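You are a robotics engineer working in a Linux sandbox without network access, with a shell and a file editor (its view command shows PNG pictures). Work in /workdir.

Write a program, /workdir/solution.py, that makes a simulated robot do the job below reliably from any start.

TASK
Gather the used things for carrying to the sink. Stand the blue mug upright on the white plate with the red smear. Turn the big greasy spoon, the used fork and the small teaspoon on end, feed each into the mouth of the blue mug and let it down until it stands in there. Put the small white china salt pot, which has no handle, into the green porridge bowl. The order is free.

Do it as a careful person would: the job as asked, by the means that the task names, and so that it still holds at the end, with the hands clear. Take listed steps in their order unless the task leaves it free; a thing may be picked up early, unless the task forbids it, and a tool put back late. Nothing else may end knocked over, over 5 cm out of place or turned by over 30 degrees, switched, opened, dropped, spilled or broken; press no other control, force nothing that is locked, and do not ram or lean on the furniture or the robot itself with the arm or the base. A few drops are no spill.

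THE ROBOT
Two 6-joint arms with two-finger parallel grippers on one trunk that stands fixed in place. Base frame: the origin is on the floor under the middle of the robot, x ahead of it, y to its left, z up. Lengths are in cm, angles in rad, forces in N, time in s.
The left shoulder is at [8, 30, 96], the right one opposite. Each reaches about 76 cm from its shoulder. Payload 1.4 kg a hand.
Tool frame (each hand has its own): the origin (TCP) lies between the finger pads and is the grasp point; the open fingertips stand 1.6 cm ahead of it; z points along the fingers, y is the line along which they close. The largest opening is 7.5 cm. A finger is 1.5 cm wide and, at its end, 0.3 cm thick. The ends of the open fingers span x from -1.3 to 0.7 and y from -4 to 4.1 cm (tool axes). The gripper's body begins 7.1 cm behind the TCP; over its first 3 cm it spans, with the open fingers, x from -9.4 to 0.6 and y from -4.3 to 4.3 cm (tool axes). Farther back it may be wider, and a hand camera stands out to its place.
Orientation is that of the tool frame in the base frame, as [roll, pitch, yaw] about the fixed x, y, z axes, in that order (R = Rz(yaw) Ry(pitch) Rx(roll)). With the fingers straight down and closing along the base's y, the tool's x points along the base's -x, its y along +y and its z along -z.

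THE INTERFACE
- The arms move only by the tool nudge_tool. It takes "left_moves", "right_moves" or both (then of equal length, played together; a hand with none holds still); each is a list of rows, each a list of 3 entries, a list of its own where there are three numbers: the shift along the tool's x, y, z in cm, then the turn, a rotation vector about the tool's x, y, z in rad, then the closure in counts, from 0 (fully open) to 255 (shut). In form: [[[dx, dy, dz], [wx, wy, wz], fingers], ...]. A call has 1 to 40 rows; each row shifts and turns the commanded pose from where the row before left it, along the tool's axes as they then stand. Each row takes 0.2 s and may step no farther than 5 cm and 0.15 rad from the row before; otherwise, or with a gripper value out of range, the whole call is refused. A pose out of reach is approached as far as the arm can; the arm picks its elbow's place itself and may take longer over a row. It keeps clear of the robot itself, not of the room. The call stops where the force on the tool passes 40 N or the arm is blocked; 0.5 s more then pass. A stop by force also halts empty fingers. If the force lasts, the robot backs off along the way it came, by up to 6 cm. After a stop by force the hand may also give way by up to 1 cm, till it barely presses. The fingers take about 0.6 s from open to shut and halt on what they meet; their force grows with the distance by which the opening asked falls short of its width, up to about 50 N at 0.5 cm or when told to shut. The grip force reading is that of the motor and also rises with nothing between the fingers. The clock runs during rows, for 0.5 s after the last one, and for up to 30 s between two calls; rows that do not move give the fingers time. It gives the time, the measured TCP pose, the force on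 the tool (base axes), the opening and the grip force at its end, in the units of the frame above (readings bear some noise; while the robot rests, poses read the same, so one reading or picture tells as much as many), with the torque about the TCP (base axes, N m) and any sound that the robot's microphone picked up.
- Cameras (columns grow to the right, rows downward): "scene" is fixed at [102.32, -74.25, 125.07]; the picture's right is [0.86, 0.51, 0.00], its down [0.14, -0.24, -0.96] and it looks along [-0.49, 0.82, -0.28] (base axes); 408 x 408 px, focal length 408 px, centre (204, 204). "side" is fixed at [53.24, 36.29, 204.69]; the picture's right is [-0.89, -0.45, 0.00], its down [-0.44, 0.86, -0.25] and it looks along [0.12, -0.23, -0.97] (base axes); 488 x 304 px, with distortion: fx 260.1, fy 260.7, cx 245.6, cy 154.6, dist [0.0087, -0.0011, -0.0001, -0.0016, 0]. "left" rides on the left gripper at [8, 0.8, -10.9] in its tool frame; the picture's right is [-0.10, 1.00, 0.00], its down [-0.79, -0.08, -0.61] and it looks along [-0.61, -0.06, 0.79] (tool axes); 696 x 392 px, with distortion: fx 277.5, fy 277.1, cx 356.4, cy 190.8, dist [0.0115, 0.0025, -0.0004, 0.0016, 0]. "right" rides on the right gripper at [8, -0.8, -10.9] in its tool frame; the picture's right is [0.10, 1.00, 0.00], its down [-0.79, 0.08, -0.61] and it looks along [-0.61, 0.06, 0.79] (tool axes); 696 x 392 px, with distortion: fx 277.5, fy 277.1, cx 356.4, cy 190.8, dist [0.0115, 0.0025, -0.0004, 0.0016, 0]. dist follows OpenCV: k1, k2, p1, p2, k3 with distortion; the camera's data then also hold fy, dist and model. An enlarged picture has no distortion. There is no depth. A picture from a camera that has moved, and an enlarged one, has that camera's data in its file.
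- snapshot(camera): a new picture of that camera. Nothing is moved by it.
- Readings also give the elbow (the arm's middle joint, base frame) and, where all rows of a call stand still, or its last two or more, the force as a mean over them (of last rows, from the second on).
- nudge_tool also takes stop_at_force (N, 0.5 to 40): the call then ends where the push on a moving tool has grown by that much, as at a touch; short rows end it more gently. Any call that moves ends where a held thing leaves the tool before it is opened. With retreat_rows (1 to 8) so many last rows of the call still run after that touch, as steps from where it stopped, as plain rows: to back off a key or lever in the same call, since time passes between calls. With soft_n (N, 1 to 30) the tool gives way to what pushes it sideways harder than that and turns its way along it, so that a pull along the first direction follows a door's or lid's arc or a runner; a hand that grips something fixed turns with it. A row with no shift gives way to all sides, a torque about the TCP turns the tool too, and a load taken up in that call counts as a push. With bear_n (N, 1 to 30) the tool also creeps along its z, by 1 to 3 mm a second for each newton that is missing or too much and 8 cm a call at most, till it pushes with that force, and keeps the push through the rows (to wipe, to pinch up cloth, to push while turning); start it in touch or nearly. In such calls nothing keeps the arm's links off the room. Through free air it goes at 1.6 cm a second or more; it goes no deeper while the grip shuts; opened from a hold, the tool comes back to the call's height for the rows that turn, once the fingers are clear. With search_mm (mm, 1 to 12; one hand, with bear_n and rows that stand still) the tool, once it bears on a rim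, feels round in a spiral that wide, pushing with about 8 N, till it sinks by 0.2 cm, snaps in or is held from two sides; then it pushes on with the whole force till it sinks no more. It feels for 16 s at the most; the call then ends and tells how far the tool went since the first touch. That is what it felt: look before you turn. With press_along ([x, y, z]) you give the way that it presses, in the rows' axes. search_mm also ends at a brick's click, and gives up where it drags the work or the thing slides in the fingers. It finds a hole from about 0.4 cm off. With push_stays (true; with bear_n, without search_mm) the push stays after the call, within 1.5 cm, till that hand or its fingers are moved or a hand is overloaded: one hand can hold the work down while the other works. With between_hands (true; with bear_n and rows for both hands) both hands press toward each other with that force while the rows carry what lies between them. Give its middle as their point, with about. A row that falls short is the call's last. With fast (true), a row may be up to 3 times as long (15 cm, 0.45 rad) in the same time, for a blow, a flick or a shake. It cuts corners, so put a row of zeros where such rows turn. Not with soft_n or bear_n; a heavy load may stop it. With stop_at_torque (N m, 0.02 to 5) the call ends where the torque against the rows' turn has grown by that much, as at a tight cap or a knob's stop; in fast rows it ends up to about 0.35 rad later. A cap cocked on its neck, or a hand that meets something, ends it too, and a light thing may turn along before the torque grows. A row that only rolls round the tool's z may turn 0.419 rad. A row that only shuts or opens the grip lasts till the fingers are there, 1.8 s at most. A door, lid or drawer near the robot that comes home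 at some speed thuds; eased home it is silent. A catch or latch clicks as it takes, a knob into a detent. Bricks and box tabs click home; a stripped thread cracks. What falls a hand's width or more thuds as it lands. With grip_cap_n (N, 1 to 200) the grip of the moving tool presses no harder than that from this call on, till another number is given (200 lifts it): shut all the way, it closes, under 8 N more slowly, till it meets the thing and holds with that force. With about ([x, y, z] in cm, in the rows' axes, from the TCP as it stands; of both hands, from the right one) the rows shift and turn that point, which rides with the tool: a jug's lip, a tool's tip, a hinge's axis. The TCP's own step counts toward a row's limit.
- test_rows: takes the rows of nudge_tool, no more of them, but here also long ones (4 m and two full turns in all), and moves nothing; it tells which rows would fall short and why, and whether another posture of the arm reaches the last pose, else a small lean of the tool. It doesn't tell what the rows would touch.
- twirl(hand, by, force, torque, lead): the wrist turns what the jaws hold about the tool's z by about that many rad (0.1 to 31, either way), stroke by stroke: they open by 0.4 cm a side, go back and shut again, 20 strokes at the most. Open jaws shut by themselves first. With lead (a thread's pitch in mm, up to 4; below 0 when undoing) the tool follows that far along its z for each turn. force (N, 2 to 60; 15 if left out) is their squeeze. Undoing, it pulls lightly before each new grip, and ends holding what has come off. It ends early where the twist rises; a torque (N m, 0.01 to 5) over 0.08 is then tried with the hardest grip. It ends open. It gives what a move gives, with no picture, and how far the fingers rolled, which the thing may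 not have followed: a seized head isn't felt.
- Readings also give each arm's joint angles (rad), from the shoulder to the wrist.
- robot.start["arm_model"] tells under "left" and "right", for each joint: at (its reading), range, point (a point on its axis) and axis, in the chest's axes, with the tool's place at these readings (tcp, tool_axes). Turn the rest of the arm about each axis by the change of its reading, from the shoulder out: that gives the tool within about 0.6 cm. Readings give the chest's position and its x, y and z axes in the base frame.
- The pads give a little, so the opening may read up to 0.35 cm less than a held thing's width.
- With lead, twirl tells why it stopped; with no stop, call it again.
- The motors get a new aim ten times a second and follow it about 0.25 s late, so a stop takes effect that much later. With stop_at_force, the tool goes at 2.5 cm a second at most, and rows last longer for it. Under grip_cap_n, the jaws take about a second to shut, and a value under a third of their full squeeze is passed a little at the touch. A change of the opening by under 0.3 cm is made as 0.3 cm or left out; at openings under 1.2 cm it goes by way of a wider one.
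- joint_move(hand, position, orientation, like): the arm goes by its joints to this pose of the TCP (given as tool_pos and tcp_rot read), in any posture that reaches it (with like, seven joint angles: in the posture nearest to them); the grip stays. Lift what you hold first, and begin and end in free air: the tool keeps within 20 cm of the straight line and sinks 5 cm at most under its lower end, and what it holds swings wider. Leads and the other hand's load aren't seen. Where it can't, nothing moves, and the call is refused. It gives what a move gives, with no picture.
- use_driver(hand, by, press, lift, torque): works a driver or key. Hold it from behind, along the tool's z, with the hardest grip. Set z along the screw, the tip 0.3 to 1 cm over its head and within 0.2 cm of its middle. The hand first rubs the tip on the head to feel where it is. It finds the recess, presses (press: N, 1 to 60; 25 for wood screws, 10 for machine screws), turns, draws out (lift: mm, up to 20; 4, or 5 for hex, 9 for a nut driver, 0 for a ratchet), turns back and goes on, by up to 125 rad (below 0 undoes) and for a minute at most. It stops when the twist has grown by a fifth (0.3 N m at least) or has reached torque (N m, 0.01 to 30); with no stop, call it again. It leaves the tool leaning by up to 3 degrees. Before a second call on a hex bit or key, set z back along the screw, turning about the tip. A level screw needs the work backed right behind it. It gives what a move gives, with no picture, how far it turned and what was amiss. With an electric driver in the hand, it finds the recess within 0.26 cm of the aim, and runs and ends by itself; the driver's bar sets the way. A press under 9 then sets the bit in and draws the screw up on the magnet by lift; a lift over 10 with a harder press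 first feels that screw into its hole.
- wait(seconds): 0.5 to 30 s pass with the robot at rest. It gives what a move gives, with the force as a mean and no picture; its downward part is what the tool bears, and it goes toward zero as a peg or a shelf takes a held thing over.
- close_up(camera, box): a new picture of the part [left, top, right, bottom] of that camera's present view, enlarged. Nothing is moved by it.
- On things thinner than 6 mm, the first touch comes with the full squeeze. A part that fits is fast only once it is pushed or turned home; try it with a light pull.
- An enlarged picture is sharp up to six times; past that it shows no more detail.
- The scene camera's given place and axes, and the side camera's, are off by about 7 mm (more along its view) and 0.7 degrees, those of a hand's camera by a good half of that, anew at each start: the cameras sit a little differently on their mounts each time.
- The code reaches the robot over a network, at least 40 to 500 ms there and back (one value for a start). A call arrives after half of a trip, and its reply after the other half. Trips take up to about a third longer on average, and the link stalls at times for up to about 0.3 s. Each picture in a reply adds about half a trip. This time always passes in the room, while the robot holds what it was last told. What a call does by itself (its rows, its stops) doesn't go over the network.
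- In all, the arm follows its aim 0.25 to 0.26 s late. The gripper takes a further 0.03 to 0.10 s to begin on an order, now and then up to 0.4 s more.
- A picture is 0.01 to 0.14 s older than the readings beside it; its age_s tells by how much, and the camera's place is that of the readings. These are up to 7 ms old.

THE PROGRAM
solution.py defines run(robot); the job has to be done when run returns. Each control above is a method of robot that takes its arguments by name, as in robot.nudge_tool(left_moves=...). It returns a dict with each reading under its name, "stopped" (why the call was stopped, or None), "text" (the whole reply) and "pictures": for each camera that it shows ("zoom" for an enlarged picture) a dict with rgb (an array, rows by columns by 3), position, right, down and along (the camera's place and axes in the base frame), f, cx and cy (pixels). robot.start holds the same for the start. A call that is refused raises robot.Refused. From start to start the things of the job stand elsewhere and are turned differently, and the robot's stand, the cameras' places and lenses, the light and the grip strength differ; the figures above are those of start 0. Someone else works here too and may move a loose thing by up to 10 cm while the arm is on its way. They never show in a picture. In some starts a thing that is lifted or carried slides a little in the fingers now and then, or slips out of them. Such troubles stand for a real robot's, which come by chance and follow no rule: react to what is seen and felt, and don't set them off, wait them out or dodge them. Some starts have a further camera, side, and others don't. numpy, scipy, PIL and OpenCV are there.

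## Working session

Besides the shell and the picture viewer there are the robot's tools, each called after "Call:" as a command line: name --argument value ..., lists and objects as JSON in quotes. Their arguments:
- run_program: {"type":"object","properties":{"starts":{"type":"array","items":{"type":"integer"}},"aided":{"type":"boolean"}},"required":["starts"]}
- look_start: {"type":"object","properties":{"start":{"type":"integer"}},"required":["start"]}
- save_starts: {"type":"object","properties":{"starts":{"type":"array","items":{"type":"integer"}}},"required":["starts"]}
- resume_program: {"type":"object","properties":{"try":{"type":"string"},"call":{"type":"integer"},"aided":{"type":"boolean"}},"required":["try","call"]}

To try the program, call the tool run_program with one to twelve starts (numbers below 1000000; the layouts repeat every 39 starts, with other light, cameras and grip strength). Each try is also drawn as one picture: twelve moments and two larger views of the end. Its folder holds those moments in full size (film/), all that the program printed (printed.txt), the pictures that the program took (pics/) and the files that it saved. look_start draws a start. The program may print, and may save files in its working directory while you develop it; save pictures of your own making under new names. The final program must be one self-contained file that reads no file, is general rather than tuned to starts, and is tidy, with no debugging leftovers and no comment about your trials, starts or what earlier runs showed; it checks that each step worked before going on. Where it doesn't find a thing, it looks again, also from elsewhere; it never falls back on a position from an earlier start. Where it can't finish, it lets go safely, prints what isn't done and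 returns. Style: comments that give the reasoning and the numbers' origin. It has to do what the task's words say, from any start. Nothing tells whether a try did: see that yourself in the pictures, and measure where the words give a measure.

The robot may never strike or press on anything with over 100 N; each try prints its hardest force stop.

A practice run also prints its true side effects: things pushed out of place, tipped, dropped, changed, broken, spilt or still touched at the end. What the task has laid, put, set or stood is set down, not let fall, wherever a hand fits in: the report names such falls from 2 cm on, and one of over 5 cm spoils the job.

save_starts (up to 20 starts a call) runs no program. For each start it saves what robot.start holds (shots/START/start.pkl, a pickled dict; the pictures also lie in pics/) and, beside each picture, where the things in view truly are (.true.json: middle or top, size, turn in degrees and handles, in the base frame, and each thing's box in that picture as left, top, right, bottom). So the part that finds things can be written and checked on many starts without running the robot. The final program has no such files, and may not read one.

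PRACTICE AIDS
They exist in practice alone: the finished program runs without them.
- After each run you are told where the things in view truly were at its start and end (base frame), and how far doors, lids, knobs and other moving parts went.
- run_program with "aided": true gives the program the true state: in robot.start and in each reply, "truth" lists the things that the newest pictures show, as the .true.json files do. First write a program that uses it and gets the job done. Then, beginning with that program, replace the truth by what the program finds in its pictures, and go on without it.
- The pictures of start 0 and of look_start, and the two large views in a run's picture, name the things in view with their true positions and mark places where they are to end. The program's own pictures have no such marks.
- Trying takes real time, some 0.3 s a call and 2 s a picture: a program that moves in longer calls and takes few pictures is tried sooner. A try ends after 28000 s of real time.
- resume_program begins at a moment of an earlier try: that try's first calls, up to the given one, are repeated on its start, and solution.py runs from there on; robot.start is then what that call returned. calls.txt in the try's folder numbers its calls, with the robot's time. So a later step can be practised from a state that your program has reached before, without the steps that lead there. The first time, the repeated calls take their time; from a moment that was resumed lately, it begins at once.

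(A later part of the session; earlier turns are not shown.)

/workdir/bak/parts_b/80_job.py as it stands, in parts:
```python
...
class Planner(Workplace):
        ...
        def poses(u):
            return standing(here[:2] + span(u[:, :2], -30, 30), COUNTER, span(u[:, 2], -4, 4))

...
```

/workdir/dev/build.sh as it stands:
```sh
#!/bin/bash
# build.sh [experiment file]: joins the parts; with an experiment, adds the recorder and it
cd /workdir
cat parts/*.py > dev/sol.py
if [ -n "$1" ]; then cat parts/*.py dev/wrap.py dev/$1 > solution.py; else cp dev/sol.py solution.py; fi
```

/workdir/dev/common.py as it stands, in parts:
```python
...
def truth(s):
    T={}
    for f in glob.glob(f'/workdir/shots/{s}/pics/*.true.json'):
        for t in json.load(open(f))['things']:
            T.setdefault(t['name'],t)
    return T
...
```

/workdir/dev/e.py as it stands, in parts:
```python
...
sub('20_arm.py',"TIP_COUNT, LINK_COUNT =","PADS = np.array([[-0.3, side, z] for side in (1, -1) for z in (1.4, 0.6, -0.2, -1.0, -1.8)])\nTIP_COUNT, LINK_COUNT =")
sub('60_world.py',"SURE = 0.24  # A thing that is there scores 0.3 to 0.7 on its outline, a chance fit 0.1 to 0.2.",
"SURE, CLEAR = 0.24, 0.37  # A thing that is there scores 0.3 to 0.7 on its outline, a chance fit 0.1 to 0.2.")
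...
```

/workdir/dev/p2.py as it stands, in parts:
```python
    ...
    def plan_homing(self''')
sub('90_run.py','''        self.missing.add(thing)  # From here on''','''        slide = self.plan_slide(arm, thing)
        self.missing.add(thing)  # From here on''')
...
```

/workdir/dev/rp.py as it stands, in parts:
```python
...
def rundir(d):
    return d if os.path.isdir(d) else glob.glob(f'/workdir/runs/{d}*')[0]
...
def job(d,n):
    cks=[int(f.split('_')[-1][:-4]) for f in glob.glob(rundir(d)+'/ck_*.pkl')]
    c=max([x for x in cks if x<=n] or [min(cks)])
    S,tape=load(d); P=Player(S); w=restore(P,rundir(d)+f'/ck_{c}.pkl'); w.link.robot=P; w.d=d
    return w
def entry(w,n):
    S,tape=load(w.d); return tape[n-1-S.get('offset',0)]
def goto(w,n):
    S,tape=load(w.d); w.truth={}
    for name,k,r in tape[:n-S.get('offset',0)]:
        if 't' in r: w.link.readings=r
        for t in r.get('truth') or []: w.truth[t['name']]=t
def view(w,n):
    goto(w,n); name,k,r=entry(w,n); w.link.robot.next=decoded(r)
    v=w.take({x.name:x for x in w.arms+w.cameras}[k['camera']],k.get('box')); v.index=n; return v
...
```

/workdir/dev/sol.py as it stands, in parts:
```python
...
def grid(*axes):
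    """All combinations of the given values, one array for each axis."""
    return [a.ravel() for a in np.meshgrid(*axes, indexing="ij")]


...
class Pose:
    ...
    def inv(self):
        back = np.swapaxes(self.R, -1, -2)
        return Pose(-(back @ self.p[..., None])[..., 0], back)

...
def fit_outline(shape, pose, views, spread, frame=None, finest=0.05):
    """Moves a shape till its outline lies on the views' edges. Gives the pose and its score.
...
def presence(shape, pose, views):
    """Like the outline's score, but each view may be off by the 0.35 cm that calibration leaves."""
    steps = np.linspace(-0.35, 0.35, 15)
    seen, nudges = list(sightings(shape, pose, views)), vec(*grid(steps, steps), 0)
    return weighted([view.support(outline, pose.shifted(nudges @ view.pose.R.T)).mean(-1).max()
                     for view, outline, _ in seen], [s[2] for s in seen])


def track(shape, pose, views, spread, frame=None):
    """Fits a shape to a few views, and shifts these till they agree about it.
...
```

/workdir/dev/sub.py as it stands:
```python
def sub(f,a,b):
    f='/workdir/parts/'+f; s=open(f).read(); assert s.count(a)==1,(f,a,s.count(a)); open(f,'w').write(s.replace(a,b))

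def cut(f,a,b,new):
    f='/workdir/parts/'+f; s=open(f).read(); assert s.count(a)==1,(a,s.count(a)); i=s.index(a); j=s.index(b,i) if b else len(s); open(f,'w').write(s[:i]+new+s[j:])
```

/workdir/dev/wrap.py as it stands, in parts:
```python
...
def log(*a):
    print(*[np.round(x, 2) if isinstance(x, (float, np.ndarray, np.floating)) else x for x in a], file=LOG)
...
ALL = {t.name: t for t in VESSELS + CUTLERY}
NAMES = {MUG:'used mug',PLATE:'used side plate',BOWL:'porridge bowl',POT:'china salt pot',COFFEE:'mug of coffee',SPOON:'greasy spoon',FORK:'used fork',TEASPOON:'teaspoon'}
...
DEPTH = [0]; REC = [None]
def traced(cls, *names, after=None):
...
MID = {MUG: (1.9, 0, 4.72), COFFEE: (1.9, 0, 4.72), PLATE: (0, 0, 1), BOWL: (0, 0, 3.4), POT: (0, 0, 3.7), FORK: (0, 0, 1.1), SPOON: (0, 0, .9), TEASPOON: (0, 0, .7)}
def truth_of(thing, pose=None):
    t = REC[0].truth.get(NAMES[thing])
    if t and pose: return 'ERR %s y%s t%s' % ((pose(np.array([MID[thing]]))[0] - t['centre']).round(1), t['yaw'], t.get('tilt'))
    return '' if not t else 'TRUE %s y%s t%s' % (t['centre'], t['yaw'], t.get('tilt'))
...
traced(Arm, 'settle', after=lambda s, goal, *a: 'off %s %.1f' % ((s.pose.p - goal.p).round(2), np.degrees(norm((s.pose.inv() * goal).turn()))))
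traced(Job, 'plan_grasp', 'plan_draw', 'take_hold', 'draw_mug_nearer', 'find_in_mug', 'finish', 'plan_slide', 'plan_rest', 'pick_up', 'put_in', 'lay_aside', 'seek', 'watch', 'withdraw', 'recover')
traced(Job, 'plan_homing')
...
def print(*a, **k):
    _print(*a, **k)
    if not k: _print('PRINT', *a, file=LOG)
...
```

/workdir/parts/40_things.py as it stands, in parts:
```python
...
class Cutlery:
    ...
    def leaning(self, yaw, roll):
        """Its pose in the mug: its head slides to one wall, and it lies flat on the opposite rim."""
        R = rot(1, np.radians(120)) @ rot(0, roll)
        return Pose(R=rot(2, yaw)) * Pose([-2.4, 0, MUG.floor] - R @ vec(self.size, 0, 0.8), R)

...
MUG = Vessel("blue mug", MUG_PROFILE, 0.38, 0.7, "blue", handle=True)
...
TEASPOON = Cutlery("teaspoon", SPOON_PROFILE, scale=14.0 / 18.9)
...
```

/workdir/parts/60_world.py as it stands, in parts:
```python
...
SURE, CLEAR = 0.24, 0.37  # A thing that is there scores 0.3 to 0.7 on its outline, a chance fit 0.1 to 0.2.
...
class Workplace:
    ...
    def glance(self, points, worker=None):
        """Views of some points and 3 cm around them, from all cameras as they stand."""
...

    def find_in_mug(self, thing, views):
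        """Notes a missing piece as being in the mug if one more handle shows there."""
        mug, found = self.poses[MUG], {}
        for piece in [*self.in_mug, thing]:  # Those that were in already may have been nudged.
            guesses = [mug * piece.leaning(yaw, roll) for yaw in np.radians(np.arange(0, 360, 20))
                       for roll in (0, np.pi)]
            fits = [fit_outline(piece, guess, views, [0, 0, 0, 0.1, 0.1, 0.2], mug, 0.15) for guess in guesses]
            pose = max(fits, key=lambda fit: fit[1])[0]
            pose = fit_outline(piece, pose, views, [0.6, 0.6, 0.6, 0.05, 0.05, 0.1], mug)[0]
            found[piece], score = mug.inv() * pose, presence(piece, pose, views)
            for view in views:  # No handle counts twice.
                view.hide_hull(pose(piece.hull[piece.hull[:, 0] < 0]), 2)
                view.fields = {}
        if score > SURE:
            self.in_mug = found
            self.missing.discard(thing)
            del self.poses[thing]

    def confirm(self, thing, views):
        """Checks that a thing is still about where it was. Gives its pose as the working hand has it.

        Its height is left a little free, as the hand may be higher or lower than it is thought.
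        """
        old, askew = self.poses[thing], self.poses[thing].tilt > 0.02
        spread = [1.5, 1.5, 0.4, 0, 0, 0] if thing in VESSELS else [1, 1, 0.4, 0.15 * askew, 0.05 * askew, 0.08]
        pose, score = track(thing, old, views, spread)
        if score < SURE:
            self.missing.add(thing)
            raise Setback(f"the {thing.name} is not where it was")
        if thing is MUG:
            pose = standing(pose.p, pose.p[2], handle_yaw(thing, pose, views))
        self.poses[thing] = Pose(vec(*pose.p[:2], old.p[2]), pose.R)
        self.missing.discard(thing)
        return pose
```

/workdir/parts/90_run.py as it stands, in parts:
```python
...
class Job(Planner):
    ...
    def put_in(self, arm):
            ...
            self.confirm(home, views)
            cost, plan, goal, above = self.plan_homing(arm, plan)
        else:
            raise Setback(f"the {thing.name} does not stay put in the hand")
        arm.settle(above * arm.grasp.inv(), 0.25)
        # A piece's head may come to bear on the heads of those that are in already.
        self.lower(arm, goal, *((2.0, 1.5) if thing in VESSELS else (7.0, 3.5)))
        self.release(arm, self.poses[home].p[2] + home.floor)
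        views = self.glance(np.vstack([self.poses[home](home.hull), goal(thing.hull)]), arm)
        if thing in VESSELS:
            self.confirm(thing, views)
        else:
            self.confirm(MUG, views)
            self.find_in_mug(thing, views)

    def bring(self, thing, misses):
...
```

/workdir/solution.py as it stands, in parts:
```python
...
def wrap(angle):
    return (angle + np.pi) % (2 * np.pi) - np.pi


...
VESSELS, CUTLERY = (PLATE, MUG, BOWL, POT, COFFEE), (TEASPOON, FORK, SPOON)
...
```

```bash
cd /workdir && python3 - <<'EOF'
import sys; sys.path.insert(0,'dev')
from sub import *
cut('60_world.py','    def find_in_mug(','    def confirm(','''    def find_in_mug(self, thing, views, before=()):
        """Notes a missing piece as being in the mug if a handle shows there that did not before."""
        mug, fits = self.poses[MUG], []
        for yaw, roll in zip(*grid(np.radians(np.arange(0, 360, 20)), [0, np.pi])):
            pose = fit_outline(thing, mug * thing.leaning(yaw, roll), views, [0, 0, 0, 0.1, 0.1, 0.2], mug, 0.15)[0]
            fits.append((presence(thing, pose, views) - presence(thing, pose, before), pose))
        gain, pose = max(fits, key=lambda fit: fit[0])
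        if gain > SURE / 2:  # Handles that lie close together share some of their edges.
            self.in_mug[thing] = mug.inv() * track(thing, pose, views, [0.6, 0.6, 0.6, 0.05, 0.05, 0.1], mug)[0]
            self.missing.discard(thing)
            del self.poses[thing]
        return gain

''')
EOF
dev/build.sh exp7.py
cat > dev/t_lean.py <<'EOF'
exec(open('/workdir/dev/rp.py').read())
import re
ims=[]
def group(w,k):
    vs=[]
    while entry(w,k)[0] not in('close_up','snapshot'): k-=1
    while entry(w,k)[0] in('close_up','snapshot'): vs.append(k); k-=1
    return vs[::-1],k
for d in sys.argv[1:]:
    L=open(rundir(d)+'/log.txt').read().split('\n')
    br=[l for l in L if l.startswith('BROUGHT') or l.startswith('CHECKPOINT') or l.startswith('END')]
    for a,b in zip(br,br[1:]):
        m=re.match(r'BROUGHT (fork|big spoon|teaspoon) True',a)
        if m and b.startswith('CHECKPOINT'):
            n=int(b.split()[1]); t=ALL[m.group(1)]
            w=job(d,n); ks,k=group(w,n); kb,k=group(w,k)
            vs=[view(w,k) for k in ks]; vb=[view(w,k) for k in kb]
            w.poses[t]=Pose(); w.missing.add(t); w.in_mug.pop(t,None)
            t0=time.time(); g=Workplace.find_in_mug(w,t,vs,vb); goto(w,n); dt=time.time()-t0
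            tr=w.truth[NAMES[t]]
            e=(w.poses[MUG]*w.in_mug[t])(np.array([MID[t]]))[0]-tr['centre'] if t in w.in_mug else ''
            w.poses[TEASPOON]=Pose()
            g2=Workplace.find_in_mug(w,TEASPOON,vb,vs)
            print(d,n,t.name,'gain %.2f'%g,e,'reverse %.2f'%g2,'%.1fs'%dt,flush=True)
EOF
python3 dev/t_lean.py 012_start50 012_start41 012_start51 012_start61 011_start4 011_start26
```

```text
012_start50 168 fork gain 0.40 [-0.54 -0.1   0.4 ] reverse 0.11 7.4s
012_start50 231 big spoon gain 0.33 [-0.63  0.07 -0.21] reverse 0.19 5.5s
012_start41 166 fork gain 0.37 [-0.36 -0.22  0.36] reverse 0.16 7.7s
012_start41 315 big spoon gain 0.32 [-0.28 -0.52  0.45] reverse 0.29 5.2s
012_start51 150 fork gain 0.38 [0.86 0.26 0.12] reverse 0.07 5.5s
012_start51 223 big spoon gain 0.22 [ 0.66 -0.17  0.55] reverse 0.16 5.8s
012_start61 152 fork gain 0.46 [ 0.93 -0.63 -0.01] reverse 0.12 6.5s
012_start61 186 big spoon gain 0.32 [-2.75  3.1   0.8 ] reverse 0.22 6.3s
011_start4 162 fork gain 0.36 [-0.21 -0.03  0.04] reverse 0.32 5.8s
011_start4 215 big spoon gain 0.29 [-6.19  0.44 -0.19] reverse 0.18 4.6s
011_start26 149 fork gain 0.43 [-0.38 -0.14 -0.15] reverse 0.27 4.8s
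011_start26 186 big spoon gain 0.31 [-0.41  0.05 -0.14] reverse 0.20 5.4s
```

```bash
cd /workdir && python3 - <<'EOF'
import sys; sys.path.insert(0,'dev')
from sub import *
cut('60_world.py','    def find_in_mug(','    def confirm(','''    def find_in_mug(self, thing, views, before=()):
        """Notes a missing piece as being in the mug if a handle shows there that did not before."""
        mug, fits = self.poses[MUG], []
        for yaw, roll in zip(*grid(np.radians(np.arange(0, 360, 20)), [0, np.pi])):
            pose = fit_outline(thing, mug * thing.leaning(yaw, roll), views, [0, 0, 0, 0.1, 0.1, 0.2], mug, 0.15)[0]
            fits.append((pose, presence(thing, pose, views), presence(thing, pose, before)))
        pose, score, earlier = max(fits, key=lambda fit: fit[1] - fit[2] / 2)
        if score > SURE and score - earlier > 0.1:  # Handles close together share some edges.
            self.in_mug[thing] = mug.inv() * track(thing, pose, views, [0.6, 0.6, 0.6, 0.05, 0.05, 0.1], mug)[0]
            self.missing.discard(thing)
            del self.poses[thing]

''')
sub('90_run.py','''        views = self.glance(np.vstack([self.poses[home](home.hull), goal(thing.hull)]), arm)
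        if thing in VESSELS:
            self.confirm(thing, views)
        else:
            self.confirm(MUG, views)
            self.find_in_mug(thing, views)
''','''        after = self.glance(np.vstack([self.poses[home](home.hull), goal(thing.hull)]), arm)
        if thing in VESSELS:
            self.confirm(thing, after)
        else:
            self.confirm(MUG, after)
            self.find_in_mug(thing, after, views)
''')
s=open('dev/wrap.py').read()
s=s.replace("traced(Job, 'plan_grasp', 'plan_draw', 'take_hold', 'draw_mug_nearer', 'find_in_mug',","""def _fim(self, thing, views, before=(), f=Job.find_in_mug):
    QUIET[0] = 1; f(self, thing, views, before); QUIET[0] = 0
    if thing in self.in_mug:
        p = self.poses[MUG] * self.in_mug[thing]; log('  ' * DEPTH[0] + 'in mug %.2f before %.2f' % (_presence0(thing, p, views), _presence0(thing, p, before)), truth_of(thing, p))
    else: log('NOT IN MUG', thing.name, truth_of(thing))
Job.find_in_mug = _fim; _presence0 = presence
traced(Job, 'plan_grasp', 'plan_draw', 'take_hold', 'draw_mug_nearer',""")
open('dev/wrap.py','w').write(s)
EOF
dev/build.sh exp7.py; python3 -m pyflakes solution.py 2>&1 | head; python3 -c "import ast;ast.parse(open('solution.py').read())"
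```

```text
python3.13: No module named pyflakes
```

Call:
run_program --starts '[0,38,10]' --aided true

```text
start 0: the program ran to its end; ended at 1144 s after 524 calls; force stops 0; side effects: none; picture: runs/014_start0/film.png
truly, at the start (base frame, cm): used mug middle [82.9, -24.7, 94.7], turned -112.0 degrees; used side plate middle [61.4, 12.7, 91.0], turned 90.0 degrees; greasy spoon middle [47.8, -11.0, 90.9], turned 73.0 degrees; mug dirty top [83.6, -23.0, 90.7], turned -112.0 degrees; teaspoon middle [60.7, -21.6, 90.7], turned 33.0 degrees; used fork middle [53.3, 34.3, 91.1], turned 110.0 degrees; china salt pot middle [55.0, 52.6, 93.7], turned 94.0 degrees; porridge bowl middle [79.5, 40.0, 93.4], turned -87.0 degrees; top drawer middle [67.5, -31.6, 77.4], slid to 0.0 (shut 0.0, open 42.0); dish brush middle [72.2, -45.0, 92.0], turned -86.0 degrees; second drawer middle [67.4, -31.6, 60.9], slid to 0.0 (shut 0.0, open 42.0); mug of coffee middle [79.0, 21.5, 94.7], turned -120.0 degrees; right crockery cupboard door middle [47.7, 16.5, 49.0], turned to 0.0 degrees (shut 0.0, open 90.0)
truly, at the end (base frame, cm): used mug middle [62.8, 11.6, 95.4], turned -46.0 degrees; used side plate middle [61.4, 12.7, 91.0], turned 90.0 degrees; greasy spoon middle [64.4, 12.9, 99.1], turned 164.0 degrees; mug dirty top [61.5, 12.9, 91.3], turned -46.0 degrees; teaspoon middle [60.6, 11.8, 98.2], turned -85.0 degrees; used fork middle [64.0, 11.5, 99.6], turned 138.0 degrees; china salt pot middle [78.8, 39.8, 94.5], turned 104.0 degrees; porridge bowl middle [79.5, 40.0, 93.4], turned -87.0 degrees
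truly, parts that move: top drawer slides from 0 (shut) to 420 (open) mm: 0 at the start, 0 to 0 on the way, 0 at the end; second drawer slides from 0 (shut) to 420 (open) mm: 0 at the start, 0 to 0 on the way, 0 at the end; right crockery cupboard door turns from 0 (shut) to 90 (open) degrees: 0 at the start, 0 to 0 on the way, 0 at the end; kitchen scale tare button slides from 0 (shut) to 2 (open) mm: -0 at the start, -0 to -0 on the way, -0 at the end; blender speed dial turns from 0 (shut) to 120 (open) degrees: 0 at the start, 0 to 0 on the way, 0 at the end; dial turns from 0 (shut) to 355 (open) degrees: 0 at the start, 0 to 0 on the way, 0 at the end; kettle lid turns from 0 (shut) to 82 (open) degrees: -0 at the start, -0 to -0 on the way, -0 at the end; kettle switch turns from 0 (shut) to 14 (open) degrees: 0 at the start, 0 to 0 on the way, 0 at the end
Setback: the right arm was stopped: stopped in row 7 (right hand): the held thing left the tool; the commanded pose is now the measured one.
Setback: the teaspoon is not where it was.
Setback: the teaspoon is not where it was.
Setback: no hand gets at the teaspoon.
Setback: the teaspoon is not where it was.
Setback: the teaspoon is not where it was.
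Setback: the teaspoon is not between the jaws.
Setback: the teaspoon is not between the jaws.
Not done: the teaspoon has not been put into the blue mug.

start 38: the program ran to its end; ended at 532 s after 261 calls; force stops 0; side effects: none; picture: runs/014_start38/film.png
truly, at the start (base frame, cm): used mug middle [41.7, -76.7, 94.7], turned -90.0 degrees; used side plate middle [50.9, -36.8, 91.0], turned -135.0 degrees; greasy spoon middle [38.7, -46.3, 90.9], turned -55.0 degrees; mug dirty top [41.7, -75.0, 90.7], turned -90.0 degrees; teaspoon middle [20.5, -59.1, 90.7], turned 76.0 degrees; used fork middle [59.0, -18.1, 91.1], turned 122.0 degrees; china salt pot middle [63.5, -4.1, 93.7], turned -179.0 degrees; porridge bowl middle [82.2, -25.2, 93.4], turned -26.0 degrees; top drawer middle [25.4, -70.1, 77.4], slid to 0.0 (shut 0.0, open 42.0); dish brush middle [19.2, -82.9, 92.0], turned -131.0 degrees
truly, at the end (base frame, cm): used mug middle [53.7, -37.3, 95.4], turned -20.0 degrees; used side plate middle [50.9, -36.8, 91.0], turned -135.0 degrees; greasy spoon middle [53.3, -39.4, 99.2], turned 105.0 degrees; mug dirty top [52.0, -36.7, 91.3], turned -20.0 degrees; teaspoon middle [53.7, -36.9, 97.7], turned 127.0 degrees; used fork middle [52.0, -39.4, 99.4], turned 89.0 degrees; china salt pot middle [81.7, -25.0, 94.5], turned 140.0 degrees; porridge bowl middle [82.2, -25.2, 93.4], turned -26.0 degrees; top drawer middle [25.4, -70.1, 77.4], slid to 0.0 (shut 0.0, open 42.0)
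truly, parts that move: top drawer slides from 0 (shut) to 420 (open) mm: 0 at the start, 0 to 0 on the way, 0 at the end; kettle switch turns from 0 (shut) to 14 (open) degrees: 0 at the start, 0 to 0 on the way, 0 at the end; dial turns from 0 (shut) to 355 (open) degrees: 0 at the start, 0 to 0 on the way, 0 at the end; kettle lid turns from 0 (shut) to 82 (open) degrees: -0 at the start, -0 to -0 on the way, -0 at the end; kitchen scale tare button slides from 0 (shut) to 2 (open) mm: -0 at the start, -0 to -0 on the way, -0 at the end; blender speed dial turns from 0 (shut) to 120 (open) degrees: 0 at the start, 0 to 0 on the way, 0 at the end; second drawer slides from 0 (shut) to 420 (open) mm: 0 at the start, 0 to 0 on the way, 0 at the end

start 10: the program ran to its end; ended at 542 s after 287 calls; force stops 0; side effects: none; picture: runs/014_start10/film.png
truly, at the start (base frame, cm): used mug middle [65.8, -23.9, 94.7], turned 110.0 degrees; used side plate middle [47.3, 6.8, 91.0], turned -171.0 degrees; greasy spoon middle [46.5, -16.6, 90.9], turned 94.0 degrees; mug dirty top [66.4, -25.6, 90.7], turned 110.0 degrees; teaspoon middle [55.8, -14.2, 90.7], turned -92.0 degrees; used fork middle [54.3, 29.5, 91.1], turned -90.0 degrees; china salt pot middle [45.5, 50.9, 93.7], turned -58.0 degrees; porridge bowl middle [70.4, 40.5, 93.4], turned 144.0 degrees; top drawer middle [62.5, -31.6, 77.4], slid to 0.0 (shut 0.0, open 42.0); dish brush middle [67.2, -45.0, 92.0], turned -86.0 degrees; second drawer middle [62.4, -31.6, 60.9], slid to 0.0 (shut 0.0, open 42.0); right crockery cupboard door middle [42.7, 16.5, 49.0], turned to 0.0 degrees (shut 0.0, open 90.0)
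truly, at the end (base frame, cm): used mug middle [46.2, 8.2, 95.4], turned 134.0 degrees; used side plate middle [47.3, 6.8, 91.0], turned -171.0 degrees; greasy spoon middle [50.4, 7.0, 99.2], turned 171.0 degrees; mug dirty top [47.5, 6.9, 91.3], turned 134.0 degrees; teaspoon middle [47.4, 5.2, 97.6], turned 135.0 degrees; used fork middle [49.9, 5.8, 99.4], turned 152.0 degrees; china salt pot middle [70.9, 40.0, 94.5], turned -8.0 degrees; porridge bowl middle [70.4, 40.5, 93.4], turned 143.0 degrees
truly, parts that move: top drawer slides from 0 (shut) to 420 (open) mm: 0 at the start, 0 to 0 on the way, 0 at the end; second drawer slides from 0 (shut) to 420 (open) mm: 0 at the start, 0 to 0 on the way, 0 at the end; right crockery cupboard door turns from 0 (shut) to 90 (open) degrees: 0 at the start, 0 to 0 on the way, 0 at the end; kitchen scale tare button slides from 0 (shut) to 2 (open) mm: -0 at the start, -0 to -0 on the way, -0 at the end; blender speed dial turns from 0 (shut) to 120 (open) degrees: 0 at the start, 0 to 0 on the way, 0 at the end; dial turns from 0 (shut) to 355 (open) degrees: 0 at the start, 0 to 0 on the way, 0 at the end; kettle switch turns from 0 (shut) to 14 (open) degrees: 0 at the start, 0 to 0 on the way, 0 at the end; spray bottle trigger turns from 0 (shut) to 20 (open) degrees: -0 at the start, -0 to -0 on the way, -0 at the end
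```

```bash
cd /workdir && dev/lg 014_start0 1 400 'settle\|touch_down' | cut -c1-190
```

```text
 presence plate [63.10 12.31 90.00 y0 t0.0] 0.23 sc:0.21 si:0.01 ERR [ 1.7 -0.4 0. ] y90.0 t0
 presence plate [61.43 12.70 90.00 y0 t0.0] 0.64 ERR [0. 0. 0.] y90.0 t0
 presence blue mug [83.68 -23.17 90.00 y-104 t0.0] 0.54 ERR [ 0.3 -0.3 0. ] y-112.0 t0
 presence green bowl [79.41 39.88 90.00 y0 t0.0] 0.56 ERR [-0.1 -0.1 0. ] y-87.0 t0
 presence salt pot [54.94 52.45 90.00 y0 t0.0] 0.79 ERR [-0.1 -0.1 0. ] y94.0 t0
 presence yellow mug [79.81 22.96 90.00 y-120 t0.0] 0.67 ERR [-0.1 -0.2 0. ] y-120.0 t0
 presence fork [53.11 34.19 90.00 y110 t0.0] 0.6 ERR [-0.2 -0.1 0. ] y110.0 t0
 presence teaspoon [60.74 -21.85 90.00 y34 t0.0] 0.61 ERR [ 0. -0.3 0. ] y33.0 t0
 presence big spoon [47.67 -11.33 90.00 y73 t0.0] 0.58 ERR [-0.1 -0.3 0. ] y73.0 t0
0-41 survey() {plate:[61.43 12.70 90.00 y0 t0.0] blue mug:[83.68 -23.17 90.00 y-104 t0.0] green bowl:[79.41 39.88 90.00 y0 t0.0] salt pot:[54.94 52.45 90.00 y0 t0.0] yellow mug:[79.81 22.96 
41-41 plan_grasp(salt pot) -> (left [54.08 52.47 96.56 y179 t114.2]) 
 presence salt pot [54.84 52.63 90.10 y0 t0.0] 0.52 sc:0.56 si:0.48 le:0.52 ri:0.53 ERR [-0.2 0. 0.1] y94.0 t0
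 41-54 take_hold(left salt pot BellyHold [54.08 52.47 96.56 y179 t114.2]) 
 presence salt pot [54.91 52.50 92.90 y1 t1.4] 0.41 sc:0.44 si:0.51 le:0.35 ri:0.47 ERR [-0.2 -0.2 0.2] y94.0 t1
 60-60 measure_load grasp p[5.65 0.01 3.45] r[ -2. -116. 1.] gap 6.19
 60-60 plan_homing(left) 3.08 [77.93 39.60 91.64 y9 t10.9] [76.75 39.38 100.64 y9 t10.9]) 
 presence salt pot [76.98 39.24 100.41 y9 t10.6] 0.46 sc:0.58 si:0.68 le:0.40 ri:0.42 ERR [-0.1 -0.3 0.4] y103.0 t10
 67-67 measure_load grasp p[ 5.86 -0.03 3.77] r[ -2. -115. 1.] gap 5.96
 presence green bowl [79.46 39.67 90.24 y0 t0.0] 0.49 sc:0.45 si:0.69 le:0.00 ri:0.43 ERR [-0. -0.3 0.2] y-87.0 t0
 67-67 plan_homing(left) 2.85 [77.99 39.39 91.64 y9 t10.9] [76.81 39.16 100.64 y9 t10.9]) 
 70-73 lower(left [77.99 39.39 91.64 y9 t10.9] 2.00 1.50) gap 5.73
 presence salt pot [78.67 39.69 91.13 y10 t0.0] 0.64 sc:0.59 si:0.63 le:0.76 ri:0.50 ERR [-0.1 -0.1 0.3] y104.0 t0
BROUGHT salt pot True t 164.0 TRUE [78.8, 39.8, 94.5] y104.0 t0
79-79 plan_grasp(blue mug) 
 79-79 plan_draw() -> (right EarHold [81.75 -29.48 97.24 y-80 t92.4] [-12.12 -3.5 0. ]) 
 presence blue mug [83.54 -23.38 90.50 y-104 t0.0] 0.32 sc:0.33 si:0.49 le:0.30 ri:0.29 ERR [ 0.2 -0.5 0.5] y-112.0 t0
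 79-89 take_hold(right blue mug EarHold [81.75 -29.48 97.24 y-80 t92.4]) 
 presence blue mug [71.64 -26.49 90.26 y-112 t0.0] 0.34 sc:0.34 si:0.49 le:0.22 ri:0.39 ERR [ 0. -0.6 0.3] y-115.0 t0
79-97 draw_mug_nearer() 
BROUGHT blue mug False t 197.4 TRUE [70.9, -27.7, 94.7] y-115.0 t0
97-97 plan_grasp(blue mug) -> (right [70.92 -23.13 99.50 y-159 t110.1]) 
 presence blue mug [71.75 -26.53 90.39 y-116 t0.0] 0.43 sc:0.30 si:0.52 le:0.37 ri:0.60 ERR [-0.3 -0.3 0.4] y-111.0 t0
 97-107 take_hold(right blue mug RimHold [70.92 -23.13 99.50 y-159 t110.1]) 
 107-107 plan_slide(right blue mug [71.75 -26.53 90.39 y-112 t0.0]) -> [-4. 4. 0.] 
 !! 116 stopped in row 7 (right hand): the held thing left the tool; the commanded pose is now the measured one ['stopped in row 7 (right hand): the held thing left the tool; the commanded p
97 pick_up(right blue mug [70.92 -23.13 99.50 y-159 t110.1]) SETBACK the right arm was stopped: stopped in row 7 (right hand): the held thing left the tool; the commanded pose is now the mea
PRINT Setback: the right arm was stopped: stopped in row 7 (right hand): the held thing left the tool; the commanded pose is now the measured one.
116-119 recover() 
 119-120 withdraw(left) 
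 120-121 withdraw(right) 
 presence blue mug [68.03 -21.72 90.00 y-96 t0.0] 0.5 ERR [ 0.1 -0.5 0. ] y-99.0 t0
119-135 seek(blue mug) 
135-135 plan_grasp(blue mug) -> (right [67.83 -18.29 99.50 y-168 t110.1]) 
 presence blue mug [67.96 -21.88 90.31 y-96 t0.0] 0.43 sc:0.35 si:0.45 le:0.34 ri:0.59 ERR [ 0.1 -0.7 0.3] y-99.0 t0
 135-147 take_hold(right blue mug RimHold [67.83 -18.29 99.50 y-168 t110.1]) 
 147-147 plan_slide(right blue mug [67.96 -21.88 90.31 y-96 t0.0]) -> [-3. -3. 0.] 
 presence blue mug [66.48 -25.24 94.00 y-92 t2.9] 0.44 sc:0.37 si:0.58 le:0.55 ri:0.41 ERR [-0.7 -0.4 0.4] y-80.0 t2
 157-157 measure_load grasp p[ 8.87 -3.83 4.01] r[ 96. -78. -68.] gap 0.59
 157-157 plan_homing(right) 1.53 [60.94 12.40 90.83 y-56 t2.4] [60.56 12.16 95.13 y-56 t2.4]) 
 presence blue mug [60.60 12.22 95.27 y-50 t1.0] 0.49 sc:0.58 si:0.45 le:0.55 ri:0.38 ERR [ 0. -0.6 0.3] y-42.0 t2
 164-164 measure_load grasp p[ 8.89 -3.77 4.14] r[ 91. -80. -66.] gap 0.59
 presence plate [61.47 12.42 90.27 y0 t0.0] 0.49 sc:0.48 si:0.54 le:0.49 ri:0.00 ERR [ 0.1 -0.3 0.3] y90.0 t0
 164-164 plan_homing(right) 1.28 [60.99 12.12 90.83 y-56 t2.4] [60.60 11.88 95.13 y-56 t2.4]) 
 166-171 lower(right [60.99 12.12 90.83 y-56 t2.4] 2.00 1.50) gap 0.59
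 presence blue mug [61.36 13.04 90.73 y-55 t0.0] 0.44 sc:0.41 si:0.41 le:0.46 ERR [-0.3 -0.2 0.1] y-47.0 t0
BROUGHT blue mug True t 339.7 TRUE [62.7, 11.7, 95.4] y-47.0 t0
176-176 plan_grasp(fork) -> (left [53.80 31.89 91.84 y109 t171.0]) 
 presence fork [53.28 34.01 90.00 y110 t0.0] 0.65 sc:0.00 si:0.47 le:0.79 ri:0.48 ERR [-0. -0.3 -0. ] y110.0 t0
 176-186 take_hold(left fork HandleHold [53.80 31.89 91.84 y109 t171.0]) 
 presence fork [53.07 33.86 93.84 y107 t12.5] 0.6 sc:0.00 si:0.24 le:0.61 ri:0.60 ERR [-0.1 -0.3 -0.1] y110.0 t0
 193-193 measure_load grasp p[ 2.61 -0.45 1.66] r[-160. -3. 4.] gap 0.78
 193-193 plan_homing(left) 0.70 [63.42 13.01 100.84 y-165 t88.3] [63.42 13.01 112.64 y-165 t88.3]) 
 presence fork [63.56 12.53 112.72 y-148 t92.5] 0.61 sc:0.61 si:0.63 le:0.45 ri:0.67 ERR [ 0.1 -0.2 0.1] y-153.0 t88
 199-199 measure_load grasp p[ 2.43 -0.45 2.23] r[-159. 2. -1.] gap 0.78
 presence blue mug [61.50 12.91 90.78 y-48 t0.0] 0.45 sc:0.58 si:0.00 le:0.00 ri:0.39 ERR [ 0.1 -0.2 0.1] y-47.0 t0
 199-199 plan_homing(left) 0.71 [63.56 12.87 100.84 y-165 t88.3] [63.56 12.87 112.64 y-165 t88.3]) 
 200-203 lower(left [63.56 12.87 100.84 y-165 t88.3] 7.00 3.50) gap 0.78
 presence blue mug [61.43 12.93 90.63 y-44 t0.0] 0.41 sc:0.40 si:0.52 le:0.47 ri:0.35 ERR [ 0.1 -0.2 -0. ] y-47.0 t0
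 in mug 0.51 before 0.00 ERR [ 0.3 -0.3 0.8] y131.0 t60
BROUGHT fork True t 395.8 TRUE [63.2, 11.1, 99.4] y131.0 t60
209-209 plan_grasp(big spoon) -> (left [46.62 -12.58 92.16 y65 t147.6]) 
 presence big spoon [47.54 -11.42 90.10 y72 t0.0] 0.48 sc:0.49 si:0.46 le:0.51 ri:0.43 ERR [-0.3 -0.4 0.1] y73.0 t0
 209-220 take_hold(left big spoon HandleHold [46.62 -12.58 92.16 y65 t147.6]) 
 presence big spoon [47.62 -11.91 94.15 y75 t6.4] 0.31 sc:0.22 si:0.24 le:0.35 ri:0.42 ERR [-0.3 -0.3 -0.2] y85.0 t60
 presence big spoon [48.35 -12.37 94.47 y78 t2.9] 0.33 sc:0.28 si:0.21 le:0.38 ri:0.43 ERR [ 0.3 -0.7 0.2] y85.0 t60
 presence big spoon [46.91 -11.91 95.11 y83 t75.7] 0.38 sc:0.28 si:0.42 le:0.39 ri:0.46 ERR [-0.2 -0.4 0.1] y85.0 t60
 presence big spoon [48.33 -11.80 97.42 y79 t170.2] 0.29 sc:0.26 si:0.21 le:0.39 ri:0.27 ERR [ 0.4 -0.1 1.3] y85.0 t60
 presence big spoon [49.36 -7.98 95.21 y96 t104.3] 0.26 sc:0.12 si:0.12 le:0.42 ri:0.13 ERR [ 0.5 3.7 -0.2] y85.0 t60
 226-226 measure_load grasp p[ 1.7 -1.22 0.24] r[-73. 26. 9.] gap 0.17
 226-226 plan_homing(left) 10.96 [63.02 12.28 100.10 y168 t98.6] [63.02 12.28 111.90 y168 t98.6]) 
 presence big spoon [63.74 12.05 111.31 y-176 t98.3] 0.41 sc:0.41 si:0.65 le:0.48 ri:0.31 ERR [-0. 0. -0.1] y178.0 t94
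 234-234 measure_load grasp p[ 2.26 -1.31 0.98] r[-75. 18. -1.] gap 0.15
 presence blue mug [61.74 12.66 90.84 y-44 t0.0] 0.51 sc:0.58 si:0.43 le:0.00 ri:0.47 ERR [ 0.4 -0.5 0.2] y-47.0 t0
 234-234 plan_homing(left) 0.70 [62.61 11.63 100.70 y-171 t99.3] [62.61 11.63 112.50 y-171 t99.3]) 
 presence big spoon [62.68 11.44 112.89 y176 t95.9] 0.44 sc:0.51 si:0.40 le:0.59 ri:0.34 ERR [ 0. -0.2 -0. ] y-176.0 t95
 241-241 measure_load grasp p[ 2.12 -1.32 1.17] r[-78. 17. 3.] gap 0.15
 presence blue mug [61.56 12.66 90.74 y-44 t0.0] 0.49 sc:0.55 si:0.46 le:0.00 ri:0.47 ERR [ 0.2 -0.5 0.1] y-47.0 t0
 241-241 plan_homing(left) 0.81 [62.42 11.62 100.70 y-171 t99.3] [62.42 11.62 112.50 y-171 t99.3]) 
 244-248 lower(left [62.42 11.62 100.70 y-171 t99.3] 7.00 3.50) gap 0.15
 presence blue mug [61.53 12.59 90.70 y-44 t0.0] 0.39 sc:0.45 si:0.44 le:0.30 ri:0.41 ERR [ 0.2 -0.4 0. ] y-47.0 t0
 in mug 0.48 before 0.17 ERR [ 0.6 -0.9 -0. ] y165.0 t53
BROUGHT big spoon True t 475.6 TRUE [64.4, 12.7, 99.2] y165.0 t53
254-254 plan_grasp(teaspoon) -> (right [59.19 -22.89 91.56 y-146 t144.2]) 
 presence teaspoon [60.40 -21.19 89.88 y44 t0.0] 0.47 sc:0.39 si:0.45 le:0.50 ri:0.50 ERR [ 0.2 -0.3 -0.1] y42.0 t13
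 254-267 take_hold(right teaspoon HandleHold [59.19 -22.89 91.56 y-146 t144.2]) 
 presence teaspoon [60.43 -20.83 94.35 y45 t2.0] 0.49 sc:0.40 si:0.40 le:0.51 ri:0.65 ERR [ 0.2 -0. 0.2] y41.0 t14
 274-274 measure_load grasp p[-0.53 0.06 2.55] r[ 0. -145. 3.] gap 0.53
 274-274 plan_homing(right) 168.06 [61.75 11.31 97.54 y134 t74.8] [61.75 11.31 109.34 y134 t74.8]) 
 274-274 plan_rest(right) -> [48.08 -20.85 90.00 y88 t0.0] 
 276-279 lower(right [48.08 -20.85 90.00 y88 t0.0] 2.50 2.50) gap 0.53
 presence teaspoon [48.83 -20.96 90.04 y82 t0.0] 0.51 sc:0.43 si:0.62 le:0.34 ri:0.64 ERR [ 0. -0.2 0. ] y85.0 t18
 274-285 lay_aside(right) 
BROUGHT teaspoon False t 536.2 TRUE [48.8, -20.8, 90.7] y85.0 t18
285-285 plan_grasp(teaspoon) -> (right [48.31 -24.54 91.69 y82 t178.4]) 
 presence teaspoon [48.63 -21.25 89.94 y82 t0.0] 0.5 sc:0.46 si:0.45 le:0.33 ri:0.67 ERR [-0.2 -0.4 -0.1] y85.0 t18
 285-299 take_hold(right teaspoon HandleHold [48.31 -24.54 91.69 y82 t178.4]) 
 presence teaspoon [48.24 -21.41 93.44 y81 t7.2] 0.41 sc:0.42 si:0.38 le:0.27 ri:0.54 ERR [-0.1 -0.6 -0.4] y85.0 t18
 305-305 measure_load grasp p[3.38 0.13 2.03] r[173. 2. 2.] gap 0.69
 305-305 plan_homing(right) 1.74 [61.23 12.00 98.28 y-171 t85.1] [61.23 12.00 110.08 y-171 t85.1]) 
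 presence teaspoon [60.98 11.79 109.83 y-164 t83.7] 0.43 sc:0.41 si:0.29 le:0.38 ri:0.64 ERR [-0. -0.1 -0.1] y-123.0 t85
 311-311 measure_load grasp p[3.71 0.21 1.86] r[172. 3. -0.] gap 0.69
 presence blue mug [61.75 12.63 90.61 y-44 t0.0] 0.43 sc:0.51 si:0.46 le:0.36 ri:0.00 ERR [ 0.4 -0.4 -0.1] y-47.0 t0
 311-311 plan_homing(right) 1.67 [61.45 12.03 98.28 y-171 t85.1] [61.45 12.03 110.08 y-171 t85.1]) 
 316-320 lower(right [61.45 12.03 98.28 y-171 t85.1] 7.00 3.50) gap 0.15
 presence blue mug [61.44 12.65 90.88 y-44 t0.0] 0.39 sc:0.35 si:0.46 le:0.28 ri:0.48 ERR [ 0. -0.3 0.2] y-46.0 t0
NOT IN MUG teaspoon TRUE [60.6, 11.8, 98.2] y-85.0 t101
BROUGHT teaspoon False t 601.5 TRUE [60.6, 11.8, 98.2] y-85.0 t101
 326-327 withdraw(left) 
 327-329 withdraw(right) 
 presence teaspoon [55.00 19.90 90.41 y-150 t5.8] 0.26 ERR [-5.7 8.1 -7.1] y-85.0 t101
326-342 seek(teaspoon) 
342-342 plan_grasp(teaspoon) -> (left [53.13 18.94 93.96 y-150 t150.4]) 
 presence teaspoon [54.97 19.74 90.90 y-149 t6.1] 0.18 sc:0.24 si:0.12 le:0.18 ri:0.16 ERR [-5.7 8. -6.6] y-85.0 t101
 342 take_hold(left teaspoon HandleHold [53.13 18.94 93.96 y-150 t150.4]) SETBACK the teaspoon is not where it was
342 pick_up(left teaspoon [53.13 18.94 93.96 y-150 t150.4]) SETBACK the teaspoon is not where it was
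PRINT Setback: the teaspoon is not where it was.
349-349 recover() 
 349-351 withdraw(left) 
 351-352 withdraw(right) 
 presence teaspoon [55.31 20.17 91.12 y-151 t13.1] 0.24 ERR [-5.4 8.3 -6.4] y-85.0 t101
 presence teaspoon [45.12 20.38 89.58 y81 t15.1] 0.27 ERR [-15.7 8.6 -7.9] y-85.0 t101
349-387 seek(teaspoon) 
387-387 plan_grasp(teaspoon) -> (left [44.56 17.83 91.70 y81 t169.0]) 
 presence teaspoon [44.95 19.98 89.40 y80 t21.0] 0.17 sc:0.15 si:0.33 le:0.20 ri:0.10 ERR [-15.9 8.2 -8.1] y-85.0 t101
 387 take_hold(left teaspoon HandleHold [44.56 17.83 91.70 y81 t169.0]) SETBACK the teaspoon is not where it was
387 pick_up(left teaspoon [44.56 17.83 91.70 y81 t169.0]) SETBACK the teaspoon is not where it was
PRINT Setback: the teaspoon is not where it was.
394-394 recover() 
 394-396 withdraw(left) 
 396-397 withdraw(right) 
 presence teaspoon [44.28 18.34 90.82 y-98 t170.2] 0.28 ERR [-16.3 6.4 -8.1] y-85.0 t101
394-410 seek(teaspoon) 
410-410 plan_grasp(teaspoon) 
PRINT Setback: no hand gets at the teaspoon.
410-410 recover() 
 410-410 withdraw(left) 
 410-410 withdraw(right) 
 presence teaspoon [44.81 21.14 90.91 y79 t170.5] 0.29 ERR [-15.8 9.4 -8. ] y-85.0 t101
410-423 seek(teaspoon) 
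423-423 plan_grasp(teaspoon) -> (left [44.10 17.56 91.69 y79 t173.5]) 
 presence teaspoon [44.57 20.76 91.14 y80 t168.0] 0.17 sc:0.13 si:0.26 le:0.20 ri:0.12 ERR [-16.1 9.1 -7.7] y-85.0 t101
 423 take_hold(left teaspoon HandleHold [44.10 17.56 91.69 y79 t173.5]) SETBACK the teaspoon is not where it was
423 pick_up(left teaspoon [44.10 17.56 91.69 y79 t173.5]) SETBACK the teaspoon is not where it was
PRINT Setback: the teaspoon is not where it was.
430-430 recover() 
 430-432 withdraw(left) 
 432-433 withdraw(right) 
 presence teaspoon [44.05 27.21 89.15 y99 t16.5] 0.35 ERR [-16.4 15.4 -8.4] y-85.0 t101
430-446 seek(teaspoon) 
446-446 plan_grasp(teaspoon) -> (left [44.12 29.02 91.67 y99 t177.7]) 
 presence teaspoon [43.50 27.14 89.19 y96 t20.7] 0.16 sc:0.07 si:0.00 le:0.22 ri:0.12 ERR [-16.9 15.4 -8.4] y-85.0 t101
 446 take_hold(left teaspoon HandleHold [44.12 29.02 91.67 y99 t177.7]) SETBACK the teaspoon is not where it was
446 pick_up(left teaspoon [44.12 29.02 91.67 y99 t177.7]) SETBACK the teaspoon is not where it was
PRINT Setback: the teaspoon is not where it was.
453-453 recover() 
 453-455 withdraw(left) 
 455-456 withdraw(right) 
 presence teaspoon [43.67 27.14 90.19 y98 t22.0] 0.36 ERR [-16.7 15.4 -7.4] y-85.0 t101
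453-469 seek(teaspoon) 
469-469 plan_grasp(teaspoon) -> (left [44.32 23.16 91.69 y98 t179.6]) 
 presence teaspoon [43.95 27.32 90.26 y95 t21.7] 0.28 sc:0.06 si:0.45 le:0.49 ri:0.11 ERR [-16.4 15.5 -7.3] y-85.0 t101
 469 take_hold(left teaspoon HandleHold [44.32 23.16 91.69 y98 t179.6]) SETBACK the teaspoon is not between the jaws
469 pick_up(left teaspoon [44.32 23.16 91.69 y98 t179.6]) SETBACK the teaspoon is not between the jaws
PRINT Setback: the teaspoon is not between the jaws.
484-486 recover() 
 486-488 withdraw(left) 
 488-489 withdraw(right) 
 presence teaspoon [44.15 26.67 89.79 y97 t19.4] 0.41 ERR [-16.2 14.9 -7.8] y-85.0 t101
486-502 seek(teaspoon) 
502-502 plan_grasp(teaspoon) -> (left [44.66 24.03 91.68 y97 t166.0]) 
 presence teaspoon [43.97 27.04 89.98 y94 t17.1] 0.25 sc:0.05 si:0.33 le:0.44 ri:0.10 ERR [-16.4 15.2 -7.6] y-85.0 t101
 502 take_hold(left teaspoon HandleHold [44.66 24.03 91.68 y97 t166.0]) SETBACK the teaspoon is not between the jaws
502 pick_up(left teaspoon [44.66 24.03 91.68 y97 t166.0]) SETBACK the teaspoon is not between the jaws
PRINT Setback: the teaspoon is not between the jaws.
513-515 recover() 
 515-517 withdraw(left) 
 517-518 withdraw(right) 
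 presence salt pot [78.67 39.88 90.93 y10 t0.0] 0.61 sc:0.62 si:0.62 le:0.60 ERR [-0.1 0.1 0.1] y104.0 t0
 presence blue mug [61.34 12.93 90.78 y-52 t0.0] 0.44 sc:0.41 si:0.49 le:0.46 ERR [-0.3 -0.2 0.1] y-46.0 t0
515-524 finish() 
PRINT Not done: the teaspoon has not been put into the blue mug.
END 524 calls 2146.28 s real 253.3 s cpu
```

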